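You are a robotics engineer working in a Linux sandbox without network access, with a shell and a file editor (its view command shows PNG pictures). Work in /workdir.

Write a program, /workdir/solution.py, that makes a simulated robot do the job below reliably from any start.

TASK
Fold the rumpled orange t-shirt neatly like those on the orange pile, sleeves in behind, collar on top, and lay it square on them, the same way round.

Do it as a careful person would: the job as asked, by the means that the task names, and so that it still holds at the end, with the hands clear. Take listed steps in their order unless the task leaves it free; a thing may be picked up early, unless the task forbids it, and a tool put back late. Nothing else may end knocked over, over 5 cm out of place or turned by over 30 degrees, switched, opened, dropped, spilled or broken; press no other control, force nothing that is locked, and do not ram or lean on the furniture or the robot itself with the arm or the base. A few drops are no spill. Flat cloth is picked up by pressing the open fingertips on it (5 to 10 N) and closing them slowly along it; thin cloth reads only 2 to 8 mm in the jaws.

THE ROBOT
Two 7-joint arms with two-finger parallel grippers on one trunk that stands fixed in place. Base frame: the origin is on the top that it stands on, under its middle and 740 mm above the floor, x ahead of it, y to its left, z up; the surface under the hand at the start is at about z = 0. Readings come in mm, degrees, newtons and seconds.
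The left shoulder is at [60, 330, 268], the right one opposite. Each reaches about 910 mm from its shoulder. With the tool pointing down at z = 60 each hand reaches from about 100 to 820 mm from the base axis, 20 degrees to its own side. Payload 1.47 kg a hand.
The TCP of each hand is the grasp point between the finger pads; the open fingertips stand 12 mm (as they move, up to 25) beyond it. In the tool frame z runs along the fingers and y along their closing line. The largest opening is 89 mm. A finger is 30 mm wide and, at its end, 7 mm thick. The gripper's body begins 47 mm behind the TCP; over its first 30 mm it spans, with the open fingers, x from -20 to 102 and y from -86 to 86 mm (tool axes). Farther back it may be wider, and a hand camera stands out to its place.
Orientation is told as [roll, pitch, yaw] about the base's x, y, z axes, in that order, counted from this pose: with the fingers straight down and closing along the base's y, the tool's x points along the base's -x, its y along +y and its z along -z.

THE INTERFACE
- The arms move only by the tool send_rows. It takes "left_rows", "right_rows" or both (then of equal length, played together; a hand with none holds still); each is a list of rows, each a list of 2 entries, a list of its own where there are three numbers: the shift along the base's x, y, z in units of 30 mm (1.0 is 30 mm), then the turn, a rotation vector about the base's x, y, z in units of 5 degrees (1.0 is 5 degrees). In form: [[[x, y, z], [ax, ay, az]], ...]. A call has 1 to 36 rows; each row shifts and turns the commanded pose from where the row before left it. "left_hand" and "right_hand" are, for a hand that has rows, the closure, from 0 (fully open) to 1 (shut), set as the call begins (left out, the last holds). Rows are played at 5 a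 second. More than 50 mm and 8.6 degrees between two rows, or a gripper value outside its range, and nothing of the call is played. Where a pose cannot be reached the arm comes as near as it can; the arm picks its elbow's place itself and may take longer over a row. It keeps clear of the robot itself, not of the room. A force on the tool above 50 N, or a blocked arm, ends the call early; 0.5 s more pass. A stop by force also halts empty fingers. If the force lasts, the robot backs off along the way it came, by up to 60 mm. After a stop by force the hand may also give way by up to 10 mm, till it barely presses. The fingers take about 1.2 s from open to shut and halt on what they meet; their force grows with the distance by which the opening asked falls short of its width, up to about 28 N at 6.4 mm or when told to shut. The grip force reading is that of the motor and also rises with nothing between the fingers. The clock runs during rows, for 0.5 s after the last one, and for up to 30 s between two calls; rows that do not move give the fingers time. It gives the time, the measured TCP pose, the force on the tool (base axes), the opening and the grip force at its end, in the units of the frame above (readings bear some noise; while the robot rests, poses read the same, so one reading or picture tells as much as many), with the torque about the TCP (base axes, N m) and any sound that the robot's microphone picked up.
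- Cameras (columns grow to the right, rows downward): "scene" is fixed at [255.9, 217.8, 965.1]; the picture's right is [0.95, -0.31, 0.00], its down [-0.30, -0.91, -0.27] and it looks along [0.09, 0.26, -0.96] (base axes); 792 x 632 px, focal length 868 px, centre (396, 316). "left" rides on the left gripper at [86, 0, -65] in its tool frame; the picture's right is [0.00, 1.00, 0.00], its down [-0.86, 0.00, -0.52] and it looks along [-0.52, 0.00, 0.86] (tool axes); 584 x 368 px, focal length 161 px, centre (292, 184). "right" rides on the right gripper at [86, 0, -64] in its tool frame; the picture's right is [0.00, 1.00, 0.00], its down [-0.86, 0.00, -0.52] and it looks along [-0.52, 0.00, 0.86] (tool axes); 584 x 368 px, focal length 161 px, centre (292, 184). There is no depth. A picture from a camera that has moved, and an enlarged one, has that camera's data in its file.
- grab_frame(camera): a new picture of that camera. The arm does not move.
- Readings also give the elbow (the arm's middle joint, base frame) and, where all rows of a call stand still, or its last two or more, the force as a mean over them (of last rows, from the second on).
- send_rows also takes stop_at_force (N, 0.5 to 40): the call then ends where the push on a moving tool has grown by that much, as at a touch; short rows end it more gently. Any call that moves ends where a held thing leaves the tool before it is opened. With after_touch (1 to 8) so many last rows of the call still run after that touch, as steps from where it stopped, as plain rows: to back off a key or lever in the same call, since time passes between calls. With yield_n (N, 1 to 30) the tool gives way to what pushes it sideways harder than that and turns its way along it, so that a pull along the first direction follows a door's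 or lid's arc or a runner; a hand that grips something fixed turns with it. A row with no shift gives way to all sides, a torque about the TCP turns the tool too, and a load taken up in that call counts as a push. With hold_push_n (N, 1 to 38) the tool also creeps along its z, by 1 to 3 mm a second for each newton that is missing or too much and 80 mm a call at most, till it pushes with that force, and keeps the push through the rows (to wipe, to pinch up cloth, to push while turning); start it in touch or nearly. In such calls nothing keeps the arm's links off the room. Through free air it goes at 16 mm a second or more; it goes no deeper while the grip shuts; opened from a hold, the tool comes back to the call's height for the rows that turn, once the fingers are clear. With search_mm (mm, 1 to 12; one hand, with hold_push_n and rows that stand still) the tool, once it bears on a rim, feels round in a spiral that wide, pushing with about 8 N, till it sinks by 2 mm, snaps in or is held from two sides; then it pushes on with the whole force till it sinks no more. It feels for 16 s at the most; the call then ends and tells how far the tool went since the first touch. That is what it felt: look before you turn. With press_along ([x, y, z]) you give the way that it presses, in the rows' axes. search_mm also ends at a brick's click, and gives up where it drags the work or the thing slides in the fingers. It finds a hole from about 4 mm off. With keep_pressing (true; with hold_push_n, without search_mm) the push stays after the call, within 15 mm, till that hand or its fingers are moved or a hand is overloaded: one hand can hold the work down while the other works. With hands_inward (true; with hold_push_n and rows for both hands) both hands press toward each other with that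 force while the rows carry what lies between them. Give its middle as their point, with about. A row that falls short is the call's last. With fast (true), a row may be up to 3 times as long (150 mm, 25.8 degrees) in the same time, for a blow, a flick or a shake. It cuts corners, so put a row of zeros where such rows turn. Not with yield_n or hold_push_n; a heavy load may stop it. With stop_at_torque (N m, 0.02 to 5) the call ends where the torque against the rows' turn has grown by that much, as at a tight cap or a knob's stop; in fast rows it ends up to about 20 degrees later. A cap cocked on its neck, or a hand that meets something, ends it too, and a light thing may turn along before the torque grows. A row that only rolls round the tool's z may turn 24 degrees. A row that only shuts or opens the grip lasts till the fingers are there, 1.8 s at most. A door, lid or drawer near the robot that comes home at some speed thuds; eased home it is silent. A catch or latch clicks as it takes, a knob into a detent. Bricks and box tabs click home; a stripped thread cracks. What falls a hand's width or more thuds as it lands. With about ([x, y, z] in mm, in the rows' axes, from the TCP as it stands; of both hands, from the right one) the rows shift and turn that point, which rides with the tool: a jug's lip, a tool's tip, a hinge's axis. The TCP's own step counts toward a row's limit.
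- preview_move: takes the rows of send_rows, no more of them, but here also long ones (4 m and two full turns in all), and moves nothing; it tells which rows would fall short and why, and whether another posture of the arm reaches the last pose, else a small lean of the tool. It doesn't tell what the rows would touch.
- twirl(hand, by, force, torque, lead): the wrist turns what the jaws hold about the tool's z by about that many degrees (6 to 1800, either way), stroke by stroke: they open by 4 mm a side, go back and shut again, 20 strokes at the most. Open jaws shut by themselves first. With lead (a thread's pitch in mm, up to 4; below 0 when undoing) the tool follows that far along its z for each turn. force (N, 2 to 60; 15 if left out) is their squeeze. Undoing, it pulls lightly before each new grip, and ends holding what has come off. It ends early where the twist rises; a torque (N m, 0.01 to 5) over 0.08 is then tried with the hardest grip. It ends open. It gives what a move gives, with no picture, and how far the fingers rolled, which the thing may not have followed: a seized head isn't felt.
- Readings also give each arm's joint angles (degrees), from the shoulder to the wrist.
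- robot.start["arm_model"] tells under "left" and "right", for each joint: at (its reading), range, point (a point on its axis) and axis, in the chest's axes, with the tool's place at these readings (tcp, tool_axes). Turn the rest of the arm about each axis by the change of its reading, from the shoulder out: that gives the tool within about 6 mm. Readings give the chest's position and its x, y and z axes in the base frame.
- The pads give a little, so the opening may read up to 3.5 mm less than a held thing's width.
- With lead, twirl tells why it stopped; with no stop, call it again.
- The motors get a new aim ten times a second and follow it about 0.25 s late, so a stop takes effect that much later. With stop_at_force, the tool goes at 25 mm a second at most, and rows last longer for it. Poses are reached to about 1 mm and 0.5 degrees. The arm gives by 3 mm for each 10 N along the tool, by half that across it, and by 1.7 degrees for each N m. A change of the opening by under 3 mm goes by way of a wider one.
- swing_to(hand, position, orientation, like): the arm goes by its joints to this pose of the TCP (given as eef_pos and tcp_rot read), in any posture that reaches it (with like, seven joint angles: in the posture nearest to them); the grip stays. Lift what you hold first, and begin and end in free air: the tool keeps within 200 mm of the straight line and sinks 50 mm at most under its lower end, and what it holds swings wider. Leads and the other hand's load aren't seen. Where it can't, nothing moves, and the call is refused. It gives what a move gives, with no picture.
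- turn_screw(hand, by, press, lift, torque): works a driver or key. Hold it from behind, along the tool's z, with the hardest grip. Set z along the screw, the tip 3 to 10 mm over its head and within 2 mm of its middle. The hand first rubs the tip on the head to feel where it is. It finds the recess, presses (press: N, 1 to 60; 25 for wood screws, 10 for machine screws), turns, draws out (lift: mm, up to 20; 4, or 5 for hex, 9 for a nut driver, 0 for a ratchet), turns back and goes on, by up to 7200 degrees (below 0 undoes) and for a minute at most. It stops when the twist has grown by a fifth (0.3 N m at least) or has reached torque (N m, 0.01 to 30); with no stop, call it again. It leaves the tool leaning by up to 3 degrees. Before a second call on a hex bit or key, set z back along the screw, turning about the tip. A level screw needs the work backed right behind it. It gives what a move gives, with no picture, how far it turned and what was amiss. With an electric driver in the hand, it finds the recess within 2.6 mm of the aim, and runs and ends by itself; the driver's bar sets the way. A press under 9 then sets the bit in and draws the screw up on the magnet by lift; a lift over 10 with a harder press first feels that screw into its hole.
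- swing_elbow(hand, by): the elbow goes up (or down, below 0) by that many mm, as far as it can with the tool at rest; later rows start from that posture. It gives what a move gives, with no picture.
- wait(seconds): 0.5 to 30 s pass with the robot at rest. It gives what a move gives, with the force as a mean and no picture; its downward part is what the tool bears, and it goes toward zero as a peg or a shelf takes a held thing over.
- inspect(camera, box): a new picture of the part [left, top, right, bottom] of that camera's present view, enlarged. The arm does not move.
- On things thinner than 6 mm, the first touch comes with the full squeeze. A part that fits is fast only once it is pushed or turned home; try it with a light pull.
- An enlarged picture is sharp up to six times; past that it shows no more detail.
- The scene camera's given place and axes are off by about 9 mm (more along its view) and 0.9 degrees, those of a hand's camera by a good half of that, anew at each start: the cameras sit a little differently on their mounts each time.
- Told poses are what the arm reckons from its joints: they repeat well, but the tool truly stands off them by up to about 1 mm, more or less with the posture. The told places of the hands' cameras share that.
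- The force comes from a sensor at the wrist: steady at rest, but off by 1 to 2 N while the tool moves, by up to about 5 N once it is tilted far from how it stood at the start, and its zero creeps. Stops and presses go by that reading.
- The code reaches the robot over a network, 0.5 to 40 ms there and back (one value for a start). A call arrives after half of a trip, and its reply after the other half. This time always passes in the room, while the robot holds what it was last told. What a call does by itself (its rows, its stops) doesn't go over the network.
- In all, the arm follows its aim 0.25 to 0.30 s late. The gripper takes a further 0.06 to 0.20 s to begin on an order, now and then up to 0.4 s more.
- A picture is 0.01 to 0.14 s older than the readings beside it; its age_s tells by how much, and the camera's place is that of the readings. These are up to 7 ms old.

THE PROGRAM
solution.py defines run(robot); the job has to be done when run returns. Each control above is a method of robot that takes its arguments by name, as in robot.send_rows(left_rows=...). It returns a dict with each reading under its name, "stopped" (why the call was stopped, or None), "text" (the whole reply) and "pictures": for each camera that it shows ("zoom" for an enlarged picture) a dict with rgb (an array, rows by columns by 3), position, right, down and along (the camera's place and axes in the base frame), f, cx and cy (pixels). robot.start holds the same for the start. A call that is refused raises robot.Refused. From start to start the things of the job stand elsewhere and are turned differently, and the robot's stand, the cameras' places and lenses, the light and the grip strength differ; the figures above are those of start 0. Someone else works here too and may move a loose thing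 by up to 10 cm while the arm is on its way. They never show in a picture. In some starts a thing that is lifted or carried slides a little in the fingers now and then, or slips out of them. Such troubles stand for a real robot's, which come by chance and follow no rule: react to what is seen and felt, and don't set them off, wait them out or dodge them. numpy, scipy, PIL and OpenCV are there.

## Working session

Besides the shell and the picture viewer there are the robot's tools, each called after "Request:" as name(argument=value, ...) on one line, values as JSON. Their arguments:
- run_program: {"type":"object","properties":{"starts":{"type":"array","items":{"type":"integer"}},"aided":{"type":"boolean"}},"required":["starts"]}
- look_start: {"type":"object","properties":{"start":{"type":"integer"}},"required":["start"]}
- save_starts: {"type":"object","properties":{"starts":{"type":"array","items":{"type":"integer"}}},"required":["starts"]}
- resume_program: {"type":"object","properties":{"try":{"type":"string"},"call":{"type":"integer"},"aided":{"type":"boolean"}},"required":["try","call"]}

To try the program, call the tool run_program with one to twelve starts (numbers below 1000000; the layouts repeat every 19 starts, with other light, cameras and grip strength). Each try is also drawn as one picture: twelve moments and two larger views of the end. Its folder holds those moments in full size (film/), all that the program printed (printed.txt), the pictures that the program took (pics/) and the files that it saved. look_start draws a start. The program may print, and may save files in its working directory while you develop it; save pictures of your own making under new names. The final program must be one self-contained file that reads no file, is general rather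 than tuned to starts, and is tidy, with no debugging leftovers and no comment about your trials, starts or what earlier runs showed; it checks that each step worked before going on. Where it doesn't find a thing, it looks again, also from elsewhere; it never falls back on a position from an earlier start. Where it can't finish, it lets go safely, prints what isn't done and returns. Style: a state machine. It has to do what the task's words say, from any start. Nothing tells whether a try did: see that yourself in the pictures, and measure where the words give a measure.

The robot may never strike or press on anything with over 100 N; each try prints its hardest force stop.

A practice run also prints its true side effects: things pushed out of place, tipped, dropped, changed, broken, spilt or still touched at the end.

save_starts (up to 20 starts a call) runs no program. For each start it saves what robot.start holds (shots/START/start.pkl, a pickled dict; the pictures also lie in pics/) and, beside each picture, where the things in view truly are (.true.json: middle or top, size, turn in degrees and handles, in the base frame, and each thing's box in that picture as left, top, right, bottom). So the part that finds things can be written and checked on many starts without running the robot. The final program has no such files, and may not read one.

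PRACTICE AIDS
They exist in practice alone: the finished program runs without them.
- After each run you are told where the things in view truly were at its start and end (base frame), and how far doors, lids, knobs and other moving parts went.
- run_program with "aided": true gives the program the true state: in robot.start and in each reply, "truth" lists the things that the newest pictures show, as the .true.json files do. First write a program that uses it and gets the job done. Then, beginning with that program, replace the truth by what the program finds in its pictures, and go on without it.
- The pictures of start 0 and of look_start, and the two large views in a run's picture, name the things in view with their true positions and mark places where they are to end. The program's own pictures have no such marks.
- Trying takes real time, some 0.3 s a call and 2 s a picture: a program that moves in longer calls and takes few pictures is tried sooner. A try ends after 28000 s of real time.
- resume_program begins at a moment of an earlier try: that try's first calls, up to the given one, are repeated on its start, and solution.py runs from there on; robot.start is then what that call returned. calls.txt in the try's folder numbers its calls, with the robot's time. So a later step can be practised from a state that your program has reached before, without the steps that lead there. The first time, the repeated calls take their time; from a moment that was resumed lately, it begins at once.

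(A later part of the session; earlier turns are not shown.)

```bash
cd /workdir; sed -n 1,300p src/c_job.py
```

```text
# ------------------------------------------------------------------- the job

OVERVIEW = Aim(vec(437, 499, 564), 15, 22)      # the left hand looks down on the folding place
ASIDE = {'left': Aim(vec(380, 690, 420), 45), 'right': Aim(vec(380, -330, 300), 0)}
FOLDING_PLACE = [(x, y, 0) for x in (110, 640) for y in (170, 790)]
LANE = 405.                  # x along which the shirt is drawn out
NEAREST = 192.               # least x for the right fingertips before the left arm's foot
HANGING_ROLL = 22.           # the fingers point toward the robot while the shirt hangs there
RIGHT_REACH = 825.
BOARD_MARGINS = (45., 34.)   # the pile's board stands out so far at its ends and its sides
FINGER_ROOM = 24.            # a pinch keeps so far from the board and other laundry
FOLD_LINE = vec((113, 40), (109, LENGTH - 18))      # where the shirt is pinched to fold a side
CREASE = FOLD_LINE - ((15, 4), (11, 0))             # and where that side then bends
HEM_SHORT, PINCH_INSET, UNDER = 17., 17., 233.
OVER = ((0, 140), (52, 90), (88, 30))
LAY = ((90, 375), (-30, 280), (-125, 205), (-85, 175), (-30, 135))
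TURN = lambda self, first: [(vec(420, first[0][1] + 50, first[0][2]), 55, (-10, -30), (8, 8))]
MOST_TURNS, MOST_TUCKS, MOST_PLACINGS, MOST_STEPS = 8, 2, 7, 220
STICKS_OUT = 'something sticks out'

Grip = namedtuple('Grip', 'top bottom top_mark bottom_mark')
Grip.__doc__ = 'Places on the table for the right and the left hand, and the points of the pattern that they take.'


def around(centre, z, radius):
    return [at(corner, z) for corner in rectangle(centre, 0, 2 * radius, 2 * radius)]


def grasp(hand, point, heading, z=0.):
    """An aim at the point, as near to the heading (or its reverse) as the arm's reach allows."""
    straight = azimuth(hand, point)
    freedom = np.interp(span(hand, point), (700, 760, 820), (90, 40, 22))
    heading = np.clip(wrap(heading, straight + 10, 180), straight - freedom, straight + freedom)
    crowded = np.interp(span('left', point), (250, 320), (1, 0)) if hand == 'right' else 0
    if crowded:              # lean away from the left arm
        heading = np.clip(heading, straight - 20 + 35 * crowded, straight + 30)
    return Aim(at(point, z), heading, 30 * crowded)


def below_top_edge(across):
    return vec(across, 18 + np.interp(across, *np.transpose([NECK, SHOULDER_SEAM, SLEEVE_TIP])))


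def hanging_place(end, axis):
    """Where the right hand starts from to lay the shirt down square to the axis and finish at the end."""
    forward = unit(axis - 90)
    return end - forward * (end[0] - NEAREST) / forward[0]


def straight_edge(points, along):
    """A robust line through the points: where it is at each place along the given bearing, and its bearing."""
    s, t = (points @ turning(along)).T
    slope, offset = least_squares(lambda p: p[0] * (s - s.mean()) + p[1] - t, (0, np.median(t)),
                                  loss='soft_l1', f_scale=1.5).x
    return turning(along) @ vec(s.mean(), offset), along + math.degrees(math.atan(slope))


class Strip:
    """A shirt that lies face down with its far side folded over, in axes along that crease."""

    def __init__(self, shirt, guess):
        s, t = ((shirt.outline - shirt.centre) @ turning(guess)).T
        far = t < t.min() + 70
        far &= (s > s[far].min() + 50) & (s < s[far].max() - 35)
        if far.sum() < 100:
            raise Setback('there is no long crease to be seen')
        self.origin, self.angle = straight_edge(shirt.outline[far], guess)
        self.outline = self.local(shirt.outline)
        self.waviness = float(np.percentile(abs(self.outline[far, 1]), 90))
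        collar = OUTLINE[(abs(OUTLINE[:, 0]) < 85) & (OUTLINE[:, 1] < 40)]
        middle = self.table(vec(min(self.ends(across)[0] for across in range(20, 190, 5)), CREASE[0, 0]))
        move, self.collar_miss = shirt.snap(middle + collar[:, ::-1] @ turning(self.angle).T, middle)
        top, self.collar = self.local(move(middle))
        self.origin = self.table(vec(top, 0))
        self.outline = self.local(shirt.outline)

    def local(self, points):
        """Distances from the collar toward the hem, and from the crease toward the robot."""
        return (points - self.origin) @ turning(self.angle)

    def table(self, points):
        return self.origin + points @ turning(self.angle).T

    def ends(self, across):
        """Where the cloth begins and ends at that distance from the crease."""
        along = self.outline[abs(self.outline[:, 1] - across) < 3, 0]
        if len(along) < 2:
            raise Setback('the shirt is narrower than it should be')
        return float(along.min()), float(along.max())

    def width(self, first, last):
        """The width between these distances from the collar."""
        along, across = self.outline.T
        near = across[(along > first) & (along < last) & (across > 100)]
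        return float(np.median(near)) if len(near) else 0.


class Job:
    """The state machine: each state does one step and gives the state that follows."""

    def __init__(self, robot):
        self.arms = Arms(robot)
        self.catalogue = fold_catalogue()
        self.pile = self.shirt = self.clearance = self.grip = self.axis = self.trailing = None
        self.table_edge, self.clutter = None, np.zeros(MAP_SHAPE, bool)
        self.collar = self.drop = self.apart = self.offset = self.tuft = None
        self.turns = self.tucks = self.placings = 0
        self.on_pile = False

    def run(self):
        state = self.survey
        for _ in range(MOST_STEPS):
            try:
                state = state()
            except (Setback, self.arms.robot.Refused) as trouble:
                print(f'{state.__name__}: {trouble}')
                state = self.recover
            except Hopeless as trouble:
                return self.give_up(trouble)
            if state is None:
                return print('The shirt lies folded on the pile.')
        return self.give_up('too many steps went wrong')

    def give_up(self, reason):
        try:
            self.put_down()
            self.withdraw()
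        except (Setback, self.arms.robot.Refused):
            self.arms.open(HANDS, FULL_OPENING)
        print(f'Not done: the shirt does not lie neatly folded on the pile ({reason}).')

    # ---- looking

    def over_pile(self, hand, turn, height, ahead=0.):
        """An aim, turned from the arm's direction, that puts the hand's camera above the pile or ahead of it."""
        heading = azimuth(hand, self.pile.centre) + turn
        axes = tool_axes(heading, 14, 0)
        camera = at(self.pile.centre + ahead * unit(heading), self.pile.top + height)
        return Aim(camera - axes @ vec(86, 0, -65) + tip_offset(axes), heading, 14)

    def pile_view(self, hand, z, radius=190):
        return View(self.arms.picture(hand, around(self.pile.centre, z, radius)), z)

    def withdraw(self):
        """Both hands go up to where they look from, clear of everything."""
        ways = {'left': [OVERVIEW], 'right': [ASIDE['right']]}
        if self.pile:
            ways['right'] = [self.over_pile('right', 70, 380, 20)]
        if any(self.arms.tip(hand)[2] < 60 for hand in HANDS):
            self.arms.move(**{hand: self.arms.shifted(hand, 70 * UP) for hand in HANDS})
        self.arms.move(pace=48, rest=1, openings=dict.fromkeys(HANDS, FULL_OPENING), **ways)

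    def sight_print(self, hand):
        """The camera and the middle of the pile's print, if all of it is in view."""
        view = self.pile_view(hand, self.pile.top)
        pile, score = match_print(self.pile, view, 110, 15)
        whole = sample(morph(view.cloth & view.seen, cv2.MORPH_ERODE, 15), print_of(pile)).all()
        return [(view.camera, print_middle(view, pile))] if score > .75 and whole else []

    def circle_pile(self, hand):
        """Sightings of the print from opposite sides, near and far, straight and aslant."""
        sightings = []
        for turn, height, ahead in ((90, 280, 0), (90, 400, 140), (-90, 400, -30), (-90, 280, 90)):
            self.arms.move(pace=48, rest=1, **{hand: [self.over_pile(hand, turn, height, ahead)]})
            sightings += self.sight_print(hand)
        return sightings

    def survey(self):
        """Find the pile, set both hand cameras true on its print, and map what is in the way."""
        arms = self.arms
        arms.move(pace=48, left=[OVERVIEW], openings={'left': FULL_OPENING})
        for place in ((430, 30, 330), (400, -120, 430), (330, 100, 430)):
            arms.move(right=[Aim(vec(*place), azimuth('right', place) + 120, 10)],
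                      openings={'right': FULL_OPENING})
            self.pile = find_pile(View(arms.picture('right'), 40))
            if self.pile:
                break
        else:
            raise Hopeless('no pile of folded shirts is to be seen')
        sightings = {'right': self.circle_pile('right')}
        arms.move(pace=48, right=[ASIDE['right']])
        sightings['left'] = self.sight_print('left')
        arms.move(pace=48, left=[Aim(vec(520, 280, 400), 20)])
        sightings['left'] += self.circle_pile('left')
        if min(map(len, sightings.values())) < 3:
            raise Setback('the print on the pile was not seen from all sides')
        heights = []
        for hand in HANDS:
            arms.mount[hand], height = calibrate(sightings[hand])
            heights.append(height)
        arms.move(pace=48, left=[Aim(vec(520, 280, 400), -40), OVERVIEW])
        self.withdraw()
        pile = find_pile(self.pile_view('right', float(np.mean(heights)), 280))
        if not pile:
            raise Setback('the pile could not be measured')
        self.pile = pile
        view = View(arms.picture('left'), 0)
        table = view.table[int(300 - MAP_ORIGIN[1]):int(700 - MAP_ORIGIN[1])]
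        self.table_edge = float(np.flatnonzero(table.mean(0) > .2).max(initial=0) + MAP_ORIGIN[0])
        self.map_clutter(view)
        return self.assess

    def map_clutter(self, view):
        """Note how far each place is from the board and other things; what the shirt hides stays as it was."""
        self.clutter = view.clutter() | self.clutter & ~view.table
        self.clutter[:, int(self.table_edge - 15 - MAP_ORIGIN[0]):] = False
        self.clearance = -depth_in(self.clutter | draw([footprint(self.pile, *BOARD_MARGINS)]))

    def follow_pile(self, hand):
        """Note where the pile is now; tells whether its print was seen."""
        pile, score = match_print(self.pile, self.pile_view(hand, self.pile.top, 240), 120, 30)
        if score > .8 and (dist(pile.centre, self.pile.centre) > 6 or abs(pile.angle - self.pile.angle) > 3):
            self.pile = pile
        return score > .8

    def find_shirt(self, camera):
        view = View(camera, 3)
        shadow = pile_shadow(self.pile, view, 14)
        found = outlines(morph(view.cloth & ~shadow, cv2.MORPH_OPEN, 7), 2500)
        if not found:
            return None, view
        hidden = shadow | ~view.seen
        hidden[:, int(self.table_edge + 6 - MAP_ORIGIN[0]):] = True
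        return Shirt(view, found[0], hidden), view

    def look(self):
        """Clear the view and find the shirt: at the folding place, else anywhere on the table."""
        self.withdraw()
        self.follow_pile('right')
        for hand, part in (('left', FOLDING_PLACE), ('left', None), ('right', None)):
            shirt, view = self.find_shirt(self.arms.picture(hand, part))
            if shirt and (part is None or sample(morph(view.seen, cv2.MORPH_ERODE, 7), shirt.outline).mean() > .93):
                if hand == 'left':
                    self.map_clutter(view)
                self.shirt = shirt
                return shirt
        return None

    # ---- spreading the shirt

    def roomy(self, spot, direction, most):
        """The spot, or the first place a little way on, where the fingers have cloth under them and room."""
        spots = spot + np.arange(0, most + 1, 4.)[:, None] * unit(direction)
        free = (sample(self.clearance, spots) >= FINGER_ROOM) & (sample(self.shirt.depth, spots) > 4)
        return spots[free][0] if free.any() else None

    def cleared(self, grip):
        """The grip, its ends moved toward each other until the fingers have room there."""
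        heading = bearing(grip.bottom - grip.top)
        top, bottom = self.roomy(grip.top, heading, 24), self.roomy(grip.bottom, heading + 180, 68)
        if top is None or bottom is None:
            return None
        return Grip(top, bottom, grip.top_mark + (0, dist(top, grip.top)), grip.bottom_mark - (0, dist(bottom, grip.bottom)))

    def hem_corner(self, side):
        """A place just inside that side's hem corner and the bearing out of the corner, if it lies free."""
        shirt, pose = self.shirt, self.shirt.pose
        corner = HEM_CORNER * (side, 1)
        if pose.covered(corner):
            return None
        outward = bearing(pose.place(corner) - pose.place(corner - vec(side * 60, 80)))
        point = shirt.within(shirt.corner(pose.place(corner), unit(outward)) - 22 * unit(outward), 11)
        return (point, outward) if point[0] < self.table_edge - 6 and span('left', point) > 150 else None

    def side_grip(self, side, across):
        """A point of the top edge that far from the middle, and that side's hem corner, if both lie free."""
        shirt, corner = self.shirt, self.hem_corner(side)
        mark = below_top_edge(across) * (side, 1)
        if corner is None or shirt.pose.covered(mark):
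            return None
        to_table, miss = shirt.local(below_top_edge(across - 60) * (side, 1), 130)
        top = shirt.within(to_table(mark), 14)
        if miss > (6 if across < 240 else 10) or span('right', top) > RIGHT_REACH or span('left', top) < 150:
            return None
        if top[0] > self.table_edge - 6 or not -65 < bearing(corner[0] - top) < 150:
            return None
        return self.cleared(Grip(top, corner[0], below_top_edge(across), HEM_CORNER - (13, 18)))

    def fold_line(self, side):
        """The two ends of the line on which that side of a flat shirt is folded."""
        shirt, mirror = self.shirt, vec(side, 1)
        near_collar, collar_miss = shirt.local(vec(side * 30, 10), 125)
        near_hem, hem_miss = shirt.local(HEM_CORNER * mirror, 130)
        if collar_miss > 3.5 or hem_miss > 3.5 or abs(wrap(shirt.pose.angle)) > 30:
            return None
        shoulder, hem = near_collar(FOLD_LINE[0] * mirror), near_hem(FOLD_LINE[1] * mirror)
        return self.cleared(Grip(shoulder, hem, *CREASE)) if dist(shoulder, hem) > dist(*FOLD_LINE) - 28 else None

    def loose_end(self, shirt, inset):
        """A grasp on the tip that hung lowest when the shirt was last laid down, else on its most outlying one."""
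        points = shirt.outline[shirt.outline[:, 0] < self.table_edge - 5]
        offsets = points - shirt.centre
        scores = np.hypot(*offsets.T) if self.trailing is None else offsets @ self.trailing
        scores -= 3 * np.maximum(0, FINGER_ROOM - sample(self.clearance, points))
        scores -= 3 * np.maximum(0, 170 - np.hypot(*(points - SHOULDER['left'][:2]).T))
        tip = points[np.argmax(scores)]
        outward = bearing(tip - points_of(shirt.mask & draw([rectangle(tip, 0, 140, 140)])).mean(0))
        return shirt.within(tip - inset * unit(outward), .6 * inset), outward
```

```bash
cd /workdir; sed -n 300,600p src/c_job.py
```

```text
        return shirt.within(tip - inset * unit(outward), .6 * inset), outward

    def assess(self):
        """Look at the shirt and choose the step that brings it nearest to lying flat, face up."""
        shirt = self.look()
        if shirt is None:
            return self.take_from_pile
        if shirt.area > 75000:
            shirt.recognise(self.catalogue)
        last_held = self.grip.top_mark[0] - 10 if isinstance(self.grip, Grip) else math.inf
        self.grip = None
        if shirt.fit > .86:
            near, far = sorted((1, -1), key=lambda side: shirt.pose.place(vec(side * 150, 150))[0])
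            self.turns += 1
            line = self.fold_line(near) if shirt.fit > .92 and shirt.area > 132000 else None
            if line and len(shirt.ink) > 1000 and self.turns <= MOST_TURNS + 2:
                self.grip = line
                return self.fold_far_side
            if shirt.area > 96000 and self.turns <= (MOST_TURNS if shirt.area > 140000 else MOST_TURNS / 2):
                grips = (self.side_grip(side, across) for across in (142, 175, 210, 245) for side in (near, far)
                         if side == near or across < last_held)
                self.grip = next(filter(None, grips), line)
                if self.grip:
                    return self.turn_over
            corners = [(self.roomy(point, outward + 180, 48), outward)
                       for point, outward in filter(None, map(self.hem_corner, (near, far)))]
            corners = [corner for corner in corners if corner[0] is not None]
            if corners:
                self.grip = grasp('left', *max(corners, key=lambda corner: corner[0] @ (-1, .3)))
        self.grip = self.grip or grasp('left', *self.loose_end(shirt, 14))
        return self.shake_out

    def take_from_pile(self):
        """The shirt is on the pile, or lost."""
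        print_shows = self.follow_pile('right')
        if print_shows and not self.placings:
            raise Hopeless('the shirt is nowhere to be seen')
        pile = self.pile
        shoulder = pile.centre + turning(pile.angle) @ vec(-80, 70)
        self.grip = grasp('left', shoulder if print_shows else pile.centre, pile.angle, pile.top + 15)
        self.on_pile = True
        self.arms.move(right=[ASIDE['right']])
        return self.shake_out

    def draw_out(self):
        """Hang the shirt from the left hand and lay it out long, its lowest tip toward the right hand."""
        arms = self.arms
        start = max(240., footprint(self.pile)[:, 1].max() + 50)
        tip = arms.tip('left')
        way = [vec(tip[0], tip[1], max(tip[2], 130)), vec(LANE, max(start, (tip[1] + start) / 2), max(tip[2], 450)),
               vec(LANE, start, 610)]
        arms.move(rest=2, left=[Aim(point, azimuth('left', point)) for point in way])
        way = [vec(LANE, start, 590), vec(LANE + 35, start + 470, 158)]
        arms.move(pace=36, left=[Aim(point, azimuth('left', point)) for point in way])
        self.trailing = vec(0, -1)

    def shake_out(self):
        """Lift the shirt by one end; if it comes out long, the right hand takes the other."""
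        arms = self.arms
        by_shoulder, self.on_pile, self.turns = self.on_pile, False, 0
        if dist(self.grip.tip[:2], arms.tip('right')[:2]) < 300:
            arms.move(right=[ASIDE['right']])
        arms.pinch(38 if by_shoulder else 30, left=self.grip)
        self.draw_out()
        arms.move(right=[Aim(vec(400, 120, 300), 55, 25)], openings={'right': FULL_OPENING})
        shirt, _ = self.find_shirt(arms.picture('right', [(x, y, 0) for x in (250, 630) for y in (200, 650)]))
        if shirt is None:
            raise Setback('the hanging end was not seen')
        point, outward = self.loose_end(shirt, 20)
        if span('right', point) < RIGHT_REACH and not by_shoulder:
            self.grip = grasp('right', point, outward)
            return self.spread
        arms.move(left=arms.shifted('left', vec(0, 10, 50 - arms.tip('left')[2])), right=[ASIDE['right']])
        arms.release(vec(0, 1), ['left'], 40)
        arms.move(left=[Aim(at(point, 200), azimuth('left', point))])
        self.grip = grasp('left', *self.loose_end(shirt, 14))
        return self.shake_out

    def hang(self, middle, axis, apart, most):
        """Raise the shirt between the hands and draw it taut; gives the width to hold it at."""
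        arms = self.arms
        ways = {}
        for hand, side in (('left', 1), ('right', -1)):
            aim, goal = arms.aim(hand), middle + at(side * apart / 2 * unit(axis), 0)
            ways[hand] = [Aim(at(aim.tip + .25 * (goal - aim.tip), max(aim.tip[2], 140)), (aim.heading + 80) / 2),
                          Aim(goal, 80, 0, HANGING_ROLL)]
        arms.move(pace=38, **ways)
        return arms.stretch(most - apart, 11)

    def lay(self, end, axis, width, hanging):
        """Lower the hanging shirt away from the robot, so that its lowest tip trails and the rest does not slide."""
        along, forward = unit(axis), unit(axis - 90)
        travel = (end[0] - NEAREST) / forward[0]
        steps = [(travel, hanging, HANGING_ROLL), (min(travel, 366), 355, HANGING_ROLL), (40, 45, 0), (0, 12, 0)]
        right = [Aim(at(end - back * forward, z), 75, 0, roll) for back, z, roll in steps]
        self.arms.move(pace=34, right=right,
                       left=[Aim(aim.tip + at(width * along, 0), axis - 10, 0, aim.roll) for aim in right])
        self.arms.release(forward)
        self.trailing = -forward

    def spread(self):
        """Stretch the shirt between its two ends and lay it down."""
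        arms = self.arms
        arms.pinch(right=self.grip)
        apart = dist(arms.tip('left'), arms.tip('right')) - 10
        axis, far = 95, self.table_edge - 22
        end = vec(far, max(130, max(y - .6 * (far - x) + 50 for x, y in footprint(self.pile))))
        width = self.hang(at(hanging_place(end, axis) + 250 * unit(axis), 430), axis, apart, 620)
        self.lay(end, axis, width, 390)
        return self.assess

    def free_place(self, grip, next_marks, margin):
        """Where the right hand is to lay the shirt down, and its axis, so that the marks can be pinched next."""
        to_line = turning(bearing(grip.bottom_mark - grip.top_mark) - 90)
        outline, marks = ((points - grip.top_mark) @ to_line * (.92, 1) - (0, 6)
                          for points in (OUTLINE[OUTLINE[:, 0] < grip.top_mark[0]], next_marks))
        options = []
        weights = np.where(next_marks[:, 1] > LENGTH / 2, .15, 1)
        for axis in range(84, 101, 2):
            for y in range(230, 312, 4):
                end = vec(self.table_edge - margin + min(0, axis - 88) * 7.5, y)
                lying, pinched = (sample(self.clearance, end + points @ turning(axis - 90).T)
                                  for points in (outline, marks))
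                cost = (weights @ np.maximum(0, FINGER_ROOM + 14 - pinched) ** 2 + .05 * max(0, 10 - lying.min()) ** 2
                        + (axis - 92) ** 2 + y / 10)
                options.append((cost, axis, end))
        return min(options, key=lambda option: option[0])[1:]

    def turn_by(self, grip, next_marks, margin):
        """Take shoulder and hem, let the shirt hang from them, and lay it down away from the robot."""
        arms = self.arms
        heading, length = bearing(grip.bottom - grip.top), dist(grip.top_mark, grip.bottom_mark)
        apart = min(dist(grip.top, grip.bottom), length) - 15
        arms.pinch(right=grasp('right', grip.top, heading), left=grasp('left', grip.bottom, heading))
        self.axis, end = self.free_place(grip, next_marks, margin)
        hanging = min(415, grip.top_mark[0] + 285)
        middle = hanging_place(end, self.axis) + length / 2 * unit(self.axis)
        width = self.hang(at(middle, hanging + 40), self.axis, apart, length + 70)
        self.lay(end, self.axis, width, hanging)

    def turn_over(self):
        self.turn_by(self.grip, FOLD_LINE * (-1, 1), 14)
        return self.assess

    # ---- folding it

    def fold_far_side(self):
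        """Turned over along its fold line, the shirt lands face down with that side on its back."""
        self.turn_by(self.grip, CREASE - (10, 0), 42)
        return self.fold_in_half

    def look_at_strip(self):
        shirt = self.look()
        if shirt is None or len(shirt.ink) > 400:
            raise Setback('the shirt does not lie face down')
        strip = Strip(shirt, self.axis)
        self.axis = strip.angle
        if strip.waviness > 9 or strip.collar_miss > 4.5:
            raise Setback('the shirt does not lie straight')
        return strip

    def fold_in_half(self):
        """Carry the hem end of the crease over to the shoulder."""
        arms, strip = self.arms, self.look_at_strip()
        shoulder, hem = strip.ends(16)
        middles = [strip.width(first, first + 70) - HALF_WIDTH for first in (260, 330, 400)]
        if not 455 < hem < 520 or max(abs(middle - strip.collar) for middle in middles) > 24:
            raise Setback('the crease does not run along the shirt')
        if not 84 < strip.collar < 120:
            raise Setback('the collar would not be in the middle')
        self.collar = strip.collar
        start, end = strip.table(vec((hem - 14, 16), (shoulder + 22, HEM_SHORT)))
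        heading = strip.angle - 90
        arms.pinch(46, left=Aim(at(start, 0), heading))
        arms.move(pace=26, left=[Aim(at(start + share * (end - start), z), heading, 0, 30 * share)
                                 for share, z in ((.03, 40), (.3, 150), (.6, 150), (.9, 65), (1, 22))])
        arms.release(-unit(strip.angle), ['left'])
        return self.lift_by_crease

    def carry(self, pace, *stations, rest=0):
        """Take the held crease through the stations (middle, axis, lean of the left hand, lean of the right)."""
        ways = {'left': [], 'right': []}
        for middle, axis, left, right in stations:
            half = at(self.apart / 2 * unit(axis), 0)
            ways['left'].append(Aim(middle + half, axis, *left))
            ways['right'].append(Aim(middle - half, axis, *right))
        self.arms.move(pace, rest, **ways)

    def lift_by_crease(self):
        """Pinch both halves at the ends of the crease and let the shirt hang from it."""
        arms, strip = self.arms, self.look_at_strip()
        shoulder, fold = strip.ends(14)
        if not 220 < fold < 275:
            raise Setback('the shirt is not folded in half')
        self.drop = strip.width(120, 190)
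        first, last = max(shoulder, 22) + 20, fold - 20
        self.apart, self.offset = last - first + 8, (first + last - fold) / 2 - 1
        top, bottom = strip.table(vec((first, PINCH_INSET), (last, PINCH_INSET)))
        arms.pinch(46, 8, right=grasp('right', top, strip.angle, 4)._replace(roll=10),
                   left=Aim(at(bottom, 4), strip.angle, 0, 10))
        middle, back = (top + bottom) / 2, unit(strip.angle + 90)
        self.carry(32, (at(middle + 20 * back, 100), 85, (0, 0), (10, 0)),
                   (at(middle + 90 * back - (0, 40), self.pile.top + 380), 80, (-5, -10), (10, 0)))
        return self.lay_on_pile

    def station(self, across, height, along=0.):
        """The crease over the pile and along it; the hands lean so that the arms keep clear of each other."""
        pile = self.pile
        place = pile.centre + turning(pile.angle) @ vec(self.offset + along, across)
        return at(place, pile.top + height), pile.angle, (-10, across / 16 - 32), (3, 3 + across / 7.5)

    def lay_on_pile(self):
        """Lay the near side on the pile, and the front back over it so that the print is on top."""
        under, over = UNDER - .3 * self.drop - 1.5 * self.collar, self.collar / 2 - 66
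        first = self.station(90 + under, 400)
        self.carry(32, *TURN(self, first), first, rest=2)
        self.placings, self.tucks = self.placings + 1, 0
        *way, last = ([self.station(across + under, height, -2) for across, height in LAY]
                      + [self.station(across + over, height, 3) for across, height in OVER])
        self.carry(20, *way, (last[0], last[1] + 2, *last[2:]))
        self.arms.open(HANDS, 24)
        away = unit(self.pile.angle + 90)
        self.arms.move(pace=20, **{hand: self.arms.shifted(hand, at(34 * away, 3), at(40 * away, 80)) for hand in HANDS})
        return self.check

    def check(self):
        """The new print must lie over the old one, and nothing may stick out."""
        self.arms.move(left=[Aim(vec(400, 330, 330), 30)])
        self.withdraw()
        faults = self.faults(self.arms.picture('right', around(self.pile.centre, self.pile.top, 240)))
        if not faults:
            return None
        print('check:', ' and '.join(faults))
        if faults == [STICKS_OUT] and self.tucks < MOST_TUCKS:
            return self.tuck_in
        if self.placings >= MOST_PLACINGS:
            raise Hopeless(' and '.join(faults))
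        return self.take_from_pile

    def faults(self, camera):
        """What is amiss with the shirt on the pile."""
        pile = self.pile
        top, score = match_print(pile, View(camera, pile.top + 22), 60, 15)
        if score < .7:
            return ['the print does not show smooth on top']
        outline = max(outlines(View(camera, pile.top + 20).cloth, 0), key=lambda found: draw([found]).sum())
        along, across = ((outline - pile.centre) @ turning(pile.angle)).T
        sides = [side * across[(side * across > 0) & (abs(along) < 85)] for side in (-1, 1)]
        body = [np.percentile(side, 20) for side in sides]
        beyond = abs(across) - np.where(across < 0, *body)
        worst = np.argmax(beyond)
        self.tuft = vec(along[worst], across[worst]), beyond[worst]
        shift = (top.centre - pile.centre) @ turning(pile.angle) - (0, (body[1] - body[0]) / 2)
        print('   score %.2f shift' % score, np.round(shift), 'turn %.1f' % (top.angle - pile.angle), 'body', np.round(body), 'reach', np.round([-across.min(), across.max()]), 'ends', np.round([-along.min(), along.max()]), 'tuft', np.round(self.tuft[0]))
        return [fault for fault, found in (
            ('it lies off the pile', max(body) > 119 or abs(along).max() > 138 or not -28 < shift[0] < 6),
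            ('it is too wide', sum(body) > 224 or beyond[worst] > 36),
            ('it lies askew', abs(top.angle - pile.angle) > 7 or abs(shift[1]) > 17),
            (STICKS_OUT, beyond[worst] > 12)) if found]

    def tuck_in(self):
        """Push what sticks out back in with the side of the fingers, just above the old pile."""
        pile, ((along, across), beyond) = self.pile, self.tuft
        self.tucks += 1

        def aim(outward, height):
            place = pile.centre + turning(pile.angle) @ vec(along, across + np.sign(across) * outward)
            return Aim(at(place, pile.top + height), pile.angle)
        self.arms.move(right=[aim(30, 90), aim(30, 3)], openings={'right': 8})
        self.arms.move(pace=10, right=[aim(12 - beyond, 4), aim(25, 6), aim(25, 80)])
        return self.check

    # ---- when something went wrong

    def put_down(self):
        """Whatever is still held goes back onto the folding place."""
        arms = self.arms
        holding = [hand for hand in HANDS if arms.holds(hand)]
        keep = holding[0] if holding and max(arms.tip(hand)[2] for hand in holding) > 45 else None
        free = [hand for hand in HANDS if hand != keep]
        arms.open(free, 45)
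        arms.move(**{hand: arms.shifted(hand, max(0, 130 - arms.tip(hand)[2]) * UP) for hand in free})
        if keep is None:
            return
        arms.move(**{free[0]: [ASIDE[free[0]]]})
        if keep == 'left':
            self.draw_out()
            arms.move(left=arms.shifted('left', vec(0, 10, 50 - arms.tip('left')[2])))
        else:
            arms.move(right=[Aim(point, 65) for point in (vec(330, 200, 520), vec(300, 370, 480), vec(460, 340, 70))])
        arms.release(vec(0, 1), [keep], 40)

    def recover(self):
        self.turns += 1
        self.put_down()
        return self.assess if self.table_edge else self.survey


def run(robot):
    Job(robot).run()
```

```bash
cd /workdir; ls runs | tail -30; cat dev/sum.py; ls runs/045_start57 | head -80
```

```text
038_start28
039_start24
040_start24
041_start24
042_start28
043_start28
044_start39
044_start40
044_start41
044_start44
044_start46
044_start47
044_start48
044_start50
044_start51
044_start52
044_start54
044_start56
045_start57
045_start59
045_start61
045_start62
045_start63
045_start64
045_start66
045_start68
045_start69
045_start72
045_start73
045_start74
import sys, glob, re
for run in sys.argv[1:]:
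  for d in sorted(glob.glob('/workdir/runs/%s_start*' % run), key=lambda s: int(s.split('start')[1])):
    out = []; last = ''
    for l in open(d + '/log.txt'):
        l = l.rstrip()
        m = re.match(r'== (\w+) \(after call (\d+)', l)
        if m:
            if m[1] not in ('assess', 'survey'): out.append('%s@%s' % ({'shake_out': 'shk', 'spread': 'spr', 'turn_over': 'TO', 'fold_far_side': 'F1', 'fold_in_half': 'H', 'lift_by_crease': 'lift', 'lay_on_pile': 'J', 'recover': 'rec'}.get(m[1], m[1]), m[2]))
        elif re.match(r'#\d+ \d+r', l): last = ' '.join(l.split()[:3])
        elif l.startswith('#') or l.startswith('   pile') or l.startswith('   grip'): pass
        elif l.startswith('   area'):
            w = l.split(); out.append('(%dk i%s %s)' % (int(w[1]) / 1000, w[3], w[5][1:4]))
        else: out.append('\n      [' + l.strip()[:170] + ']')
    print(d.split('/')[-1], last, ' '.join(out))
003_survey_right.pkl
005_survey_right.pkl
007_survey_right.pkl
009_survey_right.pkl
011_survey_right.pkl
013_survey_left.pkl
020_survey_left.pkl
022_survey_left.pkl
024_survey_left.pkl
026_survey_left.pkl
029_survey_right.pkl
030_survey_left.pkl
032_assess_right.pkl
033_assess_left.pkl
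040_shake_out_right.pkl
052_assess_right.pkl
053_assess_left.pkl
062_shake_out_right.pkl
072_assess_right.pkl
073_assess_left.pkl
083_assess_right.pkl
084_assess_left.pkl
094_assess_right.pkl
095_assess_left.pkl
105_assess_right.pkl
106_assess_left.pkl
116_fold_in_half_right.pkl
117_fold_in_half_left.pkl
125_lift_by_crease_right.pkl
126_lift_by_crease_left.pkl
141_check_right.pkl
146_side_left.pkl
150_take_from_pile_right.pkl
167_shake_out_right.pkl
180_shake_out_right.pkl
191_assess_right.pkl
192_assess_left.pkl
199_assess_right.pkl
200_assess_left.pkl
216_assess_right.pkl
217_assess_left.pkl
232_shake_out_right.pkl
242_assess_right.pkl
243_assess_left.pkl
259_shake_out_right.pkl
269_assess_right.pkl
270_assess_left.pkl
280_assess_right.pkl
281_assess_left.pkl
283_turn_over_right.pkl
284_turn_over_left.pkl
calls.txt
film
film.png
job.pk
log.txt
pics
printed.txt
solution.py
```

```bash
cd /workdir/runs; for s in 57 74; do echo "=== $s"; grep -n -i -B6 -A8 "force" 045_start$s/log.txt | grep -v stop_at_force | cut -c1-220 | head -70; done
```

```text
=== 57
49-#41 343r 73.9s | R [388, 413, 35] F[-0.3, -1.7, -1.0] w37.5 ex219 
50-#42 374r 75.4s | R [389, 414, 30] F[-1.3, -3.4, 6.2] w38.1 ex221 hold_push_n
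51-#43 418r 77.6s | R [389, 415, 30] F[-0.7, -1.8, 5.6] w4.7 ex218 hold_push_n
52-#44 491r 81.5s | L [247, 566, 344] F[0.3, 0.2, -0.4] w2.8 ex-64 | R [251, 261, 329] F[0.0, -0.5, -0.4] w4.3 ex135 
53-#45 513r 82.5s swing left [-64, 340, 539] [-50, 316, 544] 
54-#46 535r 84.0s | L [165, 500, 451] F[0.4, 0.1, -0.4] w2.8 ex-61 | R [192, 188, 444] F[0.2, -0.4, -0.5] w4.3 ex115 
56-#48 639r 93.2s | L [541, 543, 36] F[0.3, -0.8, 1.0] w2.8 ex231 | R [579, 133, 37] F[-0.9, 0.2, 2.6] w4.0 ex261 
57-#49 657r 94.7s | L [541, 542, 36] F[0.0, 0.0, 0.3] w23.9 ex230 | R [578, 133, 36] F[0.2, -0.2, 0.7] w23.9 ex260 
58-#50 667r 96.3s | L [562, 544, 116] F[0.0, -0.2, -0.2] w23.9 ex210 | R [600, 139, 118] F[-0.3, -0.6, -0.2] w23.9 ex258 
59-== assess (after call 50)
60-#51 672r 100.1s | L [441, 500, 589] F[-0.1, 0.4, 0.4] w88.7 ex40 | R [352, 16, 348] F[0.1, -0.4, -0.1] w88.7 ex66 
61-#52 picture 052_assess_right
62-#53 picture 053_assess_left
63-   area 111623 ink 0 fit 0.958 [514.69, 342.42, 90.49, 277.11, 61.67, 0.02, 0.08]
--
75-== spread (after call 62)
76-   grip [476, 287, 0] 109
77-#63 874r 131.7s | R [477, 286, 35] F[-0.4, -1.2, -0.4] w38.4 ex285 
78-#64 888r 133.2s | R [478, 287, 30] F[0.0, -1.6, 5.3] w38.4 ex286 hold_push_n
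79-#65 944r 138.8s | R [479, 287, 31] F[1.3, -0.8, 5.8] w6.8 ex287 hold_push_n
80-#66 989r 143.4s | L [160, 565, 450] F[0.2, -0.2, -0.2] w3.7 ex-25 | R [195, 124, 444] F[0.4, 0.2, -0.1] w6.5 ex115 
82-#68 1064r 151.2s | L [534, 610, 35] F[0.0, -0.2, 1.3] w3.7 ex229 | R [578, 134, 36] F[-0.1, 0.1, 0.5] w6.5 ex279 
83-#69 1083r 153.2s | L [534, 610, 35] F[-0.2, 0.2, 0.3] w23.6 ex229 | R [578, 134, 36] F[0.1, -0.3, 0.1] w24.5 ex279 
84-#70 1094r 154.5s | L [556, 612, 115] F[0.2, -0.1, 0.0] w23.6 ex214 | R [601, 138, 117] F[0.0, -0.6, -0.4] w24.5 ex275 
85-== assess (after call 70)
86-#71 1098r 157.5s | L [440, 500, 590] F[0.4, -0.2, 0.2] w88.7 ex45 | R [351, 16, 349] F[0.0, -0.6, -0.3] w88.7 ex56 
87-#72 picture 072_assess_right
88-#73 picture 073_assess_left
89-   area 121687 ink 0 fit 0.949 [481.49, 355.75, 316.64, 50.53, 85.98, 0.03, 0.01]
90-== turn_over (after call 73)
91-   grip [[278, 299], [532, 606], [142, 53], [164, 468]] 50
92-#74 1107r 162.4s | L [532, 606, 32] F[0.1, 0.0, 0.4] w38.4 ex227 | R [278, 299, 35] F[-0.3, -1.1, -0.5] w38.1 ex184 
93-#75 1117r 164.0s | L [533, 606, 26] F[-1.4, -0.7, 5.2] w38.4 ex231 | R [279, 300, 30] F[-0.1, -2.9, 6.2] w38.4 ex185 hold_push_n
94-#76 1134r 166.0s | L [533, 607, 27] F[-0.5, -0.8, 6.4] w5.6 ex230 | R [281, 300, 31] F[0.9, -1.4, 6.1] w2.8 ex186 hold_push_n
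95-#77 1170r 169.8s | L [185, 649, 472] F[0.1, -0.1, -0.8] w5.6 ex33 | R [198, 267, 471] F[-0.1, -0.8, -0.8] w2.8 ex121 
97-#79 1229r 177.3s | L [571, 666, 36] F[0.0, 0.3, 1.5] w5.6 ex259 | R [584, 262, 37] F[-0.5, -1.0, -0.6] w2.8 ex285 
98-#80 1237r 178.5s | L [571, 666, 35] F[0.3, 0.2, 0.4] w23.6 ex259 | R [584, 262, 38] F[-0.4, -1.4, -0.6] w23.6 ex286 
99-#81 1247r 180.1s | L [594, 666, 116] F[0.5, 0.2, 0.5] w23.6 ex252 | R [604, 261, 117] F[-0.5, -1.7, -0.9] w23.6 ex283 
100-== assess (after call 81)
101-#82 1251r 183.9s | L [439, 499, 589] F[0.1, -0.2, 0.3] w88.7 ex42 | R [351, 16, 348] F[-0.2, -0.7, -0.1] w88.3 ex54 
102-#83 picture 083_assess_right
103-#84 picture 084_assess_left
104-   area 135319 ink 2044 fit 0.941 [480.38, 413.04, -0.95, 361.64, 109.01, 0.0, 0.04]
105-== turn_over (after call 84)
106-   grip [[349, 243], [346, 657], [142, 53], [164, 468]] 90
107-#85 1259r 188.9s | L [346, 657, 32] F[0.1, 0.1, 0.6] w38.4 ex149 | R [350, 251, 34] F[0.1, -0.6, 0.3] w37.5 ex230 
108-#86 1269r 190.5s | L [348, 658, 25] F[0.5, -1.4, 6.3] w38.8 ex152 | R [351, 251, 28] F[0.0, -1.4, 6.1] w38.1 ex230 hold_push_n
109-#87 1316r 196.1s | L [348, 658, 26] F[1.7, -0.5, 4.9] w2.5 ex152 | R [351, 251, 28] F[0.6, -0.2, 5.8] w4.0 ex230 hold_push_n
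110-#88 1362r 199.3s | L [184, 657, 473] F[0.0, -0.4, 0.0] w2.5 ex43 | R [200, 260, 473] F[-0.1, -1.0, -1.1] w3.7 ex141 
112-#90 1422r 207.3s | L [569, 704, 36] F[0.3, -0.7, 0.2] w2.5 ex260 | R [583, 263, 38] F[-0.5, -1.2, -0.6] w3.7 ex299 
113-#91 1434r 209.5s | L [569, 704, 36] F[0.3, 0.0, 0.1] w23.6 ex260 | R [584, 262, 38] F[-0.5, -1.4, -0.6] w23.6 ex301 
114-#92 1444r 210.9s | L [592, 705, 115] F[0.1, 0.2, -0.3] w23.6 ex253 | R [605, 261, 117] F[-0.6, -1.6, -0.9] w23.6 ex299 
115-== assess (after call 92)
116-#93 1448r 214.2s | L [439, 499, 590] F[0.3, 0.0, 0.2] w88.7 ex47 | R [351, 17, 350] F[0.0, -0.7, -0.1] w88.7 ex30 
117-#94 picture 094_assess_right
118-#95 picture 095_assess_left
119-   area 157000 ink 0 fit 0.971 [449.81, 438.32, 6.59, -1.05, 150.66, 0.02, 0.01]
120-== turn_over (after call 95)
121-   grip [[352, 248], [265, 652], [142, 53], [164, 468]] 102
122-#96 1457r 219.2s | L [266, 652, 32] F[0.1, 0.1, 0.4] w38.1 ex111 | R [352, 254, 33] F[-0.2, -0.5, 0.3] w37.5 ex254 
123-#97 1468r 220.8s | L [267, 653, 26] F[1.0, -1.2, 6.5] w38.8 ex115 | R [352, 255, 27] F[-0.7, -2.0, 6.2] w37.5 ex256 hold_push_n
124-#98 1486r 223.0s | L [267, 654, 27] F[1.4, 1.2, 5.5] w2.8 ex114 | R [353, 256, 28] F[0.7, -0.6, 6.3] w4.0 ex256 hold_push_n
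125-#99 1514r 226.2s | L [198, 661, 473] F[0.4, -0.3, -0.6] w2.8 ex55 | R [200, 265, 473] F[-0.1, -1.0, -0.8] w3.7 ex162 
127-#101 1562r 233.0s | L [586, 685, 36] F[0.1, -0.4, 0.6] w2.8 ex257 | R [586, 255, 39] F[-0.8, -0.9, -0.9] w3.7 ex313 
128-#102 1569r 234.2s | L [585, 685, 35] F[0.4, 0.0, 0.0] w23.9 ex257 | R [586, 255, 39] F[-0.5, -1.4, -0.7] w23.6 ex313 
129-#103 1576r 235.6s | L [606, 685, 116] F[0.2, 0.2, 0.0] w23.9 ex255 | R [607, 252, 118] F[-0.4, -1.6, -1.1] w23.6 ex312 
130-== assess (after call 103)
131-#104 1578r 238.9s | L [440, 499, 591] F[0.2, 0.2, -0.1] w88.7 ex48 | R [351, 17, 349] F[0.0, -0.7, -0.2] w88.7 ex167 
132-#105 picture 105_assess_right
133-#106 picture 106_assess_left
=== 74
60-== spread (after call 51)
61-   grip [414, 332, 0] 74
62-#52 445r 101.4s | R [414, 336, 35] F[0.0, 0.3, -0.1] w37.6 ex179 
63-#53 468r 102.9s | R [415, 338, 30] F[-0.3, -1.0, 6.2] w38.1 ex181 hold_push_n
64-#54 486r 105.0s | R [415, 338, 30] F[0.1, 0.4, 5.4] w3.5 ex181 hold_push_n
65-#55 527r 109.3s | L [162, 590, 452] F[-0.1, -0.4, -0.4] w3.5 ex-39 | R [197, 195, 446] F[-0.1, 0.7, -0.3] w3.5 ex112 
67-#57 605r 117.7s | L [536, 643, 36] F[-1.3, -0.6, 3.5] w3.5 ex252 | R [578, 182, 36] F[0.1, 0.8, 0.1] w3.5 ex256 
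68-#58 621r 118.8s | L [536, 643, 36] F[0.9, -0.2, 2.6] w23.7 ex251 | R [578, 182, 36] F[0.1, 0.3, -0.2] w23.7 ex256 
69-#59 638r 120.3s | L [557, 644, 116] F[-0.1, 0.0, 0.0] w23.7 ex236 | R [599, 181, 116] F[0.1, 0.5, 0.1] w23.7 ex252 
70-== assess (after call 59)
71-#60 641r 123.2s | L [439, 499, 590] F[-0.2, 0.3, 0.5] w88.8 ex37 | R [383, 54, 348] F[-0.2, 0.3, -0.1] w88.8 ex105 
72-#61 picture 061_assess_right
73-#62 picture 062_assess_left
74-   area 115214 ink 1557 fit 0.945 [483.53, 422.62, 236.09, 129.21, 83.1, 0.06, 0.01]
75-== turn_over (after call 62)
76-   grip [[276, 430], [581, 164], [142, 53], [164, 468]] -41
77-#63 649r 128.7s | L [581, 164, 32] F[-0.3, -0.3, 0.1] w38.1 ex247 | R [278, 427, 35] F[-0.1, 0.2, 0.3] w38.1 ex180 
78-#64 659r 130.2s | L [583, 165, 26] F[-0.7, 0.3, 5.8] w38.4 ex249 | R [279, 429, 30] F[0.2, -0.8, 6.1] w38.4 ex181 hold_push_n
79-#65 703r 135.7s | L [584, 165, 27] F[0.4, 0.7, 5.8] w2.9 ex250 | R [280, 429, 31] F[1.0, -0.5, 6.0] w2.9 ex181 hold_push_n
80-#66 764r 141.4s | L [212, 700, 472] F[-0.4, -1.2, -0.2] w2.9 ex74 | R [199, 309, 473] F[-0.2, 1.4, -0.2] w2.9 ex113 
82-#68 828r 148.4s | L [597, 678, 36] F[-0.1, -0.5, 0.2] w2.9 ex288 | R [582, 282, 38] F[0.2, 0.2, 0.6] w2.9 ex274 
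83-#69 846r 150.3s | L [597, 678, 36] F[-0.1, 0.0, -0.1] w23.7 ex288 | R [583, 281, 38] F[0.0, 0.3, 0.3] w23.7 ex274 
84-#70 861r 152.4s | L [619, 677, 116] F[-0.3, 0.4, 0.2] w23.7 ex282 | R [605, 278, 116] F[0.2, 0.3, 0.1] w24.0 ex277 
85-== assess (after call 70)
86-#71 864r 155.6s | L [440, 499, 590] F[0.1, 0.0, 0.6] w88.8 ex38 | R [384, 54, 348] F[0.1, 0.4, -0.1] w88.8 ex109 
87-#72 picture 072_assess_right
88-#73 picture 073_assess_left
89-   area 146289 ink 2871 fit 0.961 [458.14, 424.89, 0.61, 275.51, 169.27, 0.02, 0.02]
90-== turn_over (after call 73)
91-   grip [[320, 275], [302, 654], [142, 53], [164, 452]] 93
92-#74 877r 161.2s | L [302, 655, 31] F[0.0, -0.2, 0.2] w38.1 ex140 | R [319, 277, 35] F[0.2, 0.3, 0.1] w38.4 ex199 
93-#75 889r 162.8s | L [303, 655, 25] F[0.1, -0.5, 5.8] w38.1 ex146 | R [321, 278, 29] F[-0.1, -0.5, 6.4] w38.7 ex200 hold_push_n
94-#76 910r 164.9s | L [304, 656, 26] F[0.5, -0.5, 5.9] w2.4 ex146 | R [322, 279, 30] F[1.1, -0.2, 6.0] w3.2 ex200 hold_push_n
95-#77 945r 168.2s | L [213, 678, 473] F[-0.1, -0.3, -0.5] w2.4 ex63 | R [200, 313, 473] F[0.3, -0.1, -0.2] w2.9 ex124 
97-#79 1007r 175.5s | L [598, 684, 35] F[-0.2, -0.1, -0.1] w2.4 ex280 | R [583, 280, 37] F[0.2, 0.0, 0.2] w2.9 ex289 
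98-#80 1015r 176.6s | L [598, 684, 35] F[-0.2, -0.2, 0.1] w23.7 ex280 | R [583, 280, 37] F[0.2, 0.4, 0.5] w23.7 ex289 
99-#81 1024r 178.0s | L [620, 683, 116] F[-0.2, -0.4, 0.3] w23.7 ex277 | R [605, 277, 117] F[0.1, 0.6, 0.1] w23.7 ex290 
100-== assess (after call 81)
101-#82 1030r 181.4s | L [440, 500, 589] F[-0.4, 0.0, 0.2] w88.8 ex41 | R [383, 55, 347] F[0.1, 0.2, 0.2] w88.8 ex111 
102-#83 picture 083_assess_right
103-#84 picture 084_assess_left
104-   area 167782 ink 0 fit 0.981 [440.33, 462.31, 356.48, 207.89, 267.95, 0.01, 0.01]
105-== turn_over (after call 84)
106-   grip [[300, 297], [284, 654], [142, 53], [164, 408]] 93
107-#85 1039r 186.4s | L [283, 654, 32] F[-0.2, -0.1, -0.4] w37.6 ex124 | R [300, 296, 34] F[0.1, 0.4, 0.7] w37.6 ex212 
108-#86 1049r 187.9s | L [285, 655, 25] F[0.3, -0.9, 5.7] w38.1 ex130 | R [301, 297, 30] F[-0.4, -0.8, 5.9] w38.1 ex212 hold_push_n
109-#87 1107r 193.5s | L [285, 656, 26] F[1.0, -0.7, 5.9] w2.4 ex130 | R [302, 297, 31] F[0.7, 0.7, 6.0] w4.5 ex212 hold_push_n
110-#88 1137r 196.8s | L [211, 645, 473] F[-0.1, -0.4, -0.5] w2.4 ex48 | R [200, 303, 475] F[-0.4, 0.2, 0.1] w4.0 ex128 
112-#90 1189r 204.3s | L [597, 651, 35] F[0.0, -0.4, 0.4] w2.4 ex269 | R [582, 282, 39] F[-0.2, 0.4, 0.4] w4.0 ex290 
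113-#91 1202r 206.3s | L [597, 650, 35] F[-0.1, 0.0, -0.1] w23.7 ex269 | R [582, 280, 38] F[0.2, 0.4, 0.3] w24.0 ex290 
114-#92 1209r 207.6s | L [619, 649, 115] F[0.0, 0.0, 0.1] w23.7 ex263 | R [604, 278, 117] F[0.0, 0.2, 0.0] w24.0 ex292 
115-== assess (after call 92)
116-#93 1211r 210.7s | L [440, 500, 590] F[-0.1, 0.0, 0.0] w88.3 ex47 | R [384, 54, 348] F[-0.2, 0.1, 0.4] w88.8 ex113 
117-#94 picture 094_assess_right
118-#95 picture 095_assess_left
119-   area 162545 ink 2764 fit 0.979 [452.36, 453.14, 3.12, 347.87, 159.47, -0.0, 0.0]
120-== fold_far_side (after call 95)
121-   grip [[359, 260], [329, 676], [98, 36], [98, 456]] 94
122-#96 1222r 215.6s | L [329, 676, 32] F[-0.1, -0.2, 0.5] w37.6 ex147 | R [358, 265, 33] F[0.5, 0.3, 0.5] w38.1 ex232 
123-#97 1234r 217.1s | L [329, 677, 27] F[-0.5, -1.1, 5.8] w38.1 ex149 | R [359, 266, 27] F[-0.1, -0.6, 5.6] w38.4 ex232 hold_push_n
124-#98 1289r 222.7s | L [330, 678, 28] F[-1.6, -0.5, 5.8] w4.0 ex150 | R [360, 266, 28] F[0.9, 0.2, 5.1] w3.2 ex232 hold_push_n
125-#99 1323r 226.0s | L [214, 682, 441] F[0.1, -0.4, -0.5] w3.5 ex60 | R [201, 283, 442] F[0.1, 0.5, -0.2] w3.2 ex148 
127-#101 1385r 232.7s | L [571, 692, 34] F[-0.4, -0.2, 0.1] w3.5 ex255 | R [556, 262, 38] F[0.4, 0.6, 0.7] w3.2 ex287 
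128-#102 1393r 233.8s | L [571, 692, 35] F[0.0, 0.0, 0.0] w23.7 ex255 | R [556, 262, 38] F[0.4, 0.2, 0.3] w24.0 ex288 
129-#103 1401r 235.9s | L [593, 692, 114] F[-0.1, 0.2, -0.1] w23.7 ex252 | R [577, 260, 118] F[0.1, 0.1, 0.3] w24.0 ex286 
130-== fold_in_half (after call 103)
131-#104 1404r 239.9s | L [439, 500, 590] F[-0.6, -0.3, -0.2] w88.3 ex46 | R [384, 54, 347] F[0.0, 0.4, 0.1] w88.3 ex117 
132-#105 picture 105_fold_in_half_right
133-#106 picture 106_fold_in_half_left
134-   strip angle 89.6 wav 1.4 collar 94.0 miss 3.1 ends [26, 494] widths [301, 343, 281, 279, 280, 288]
```

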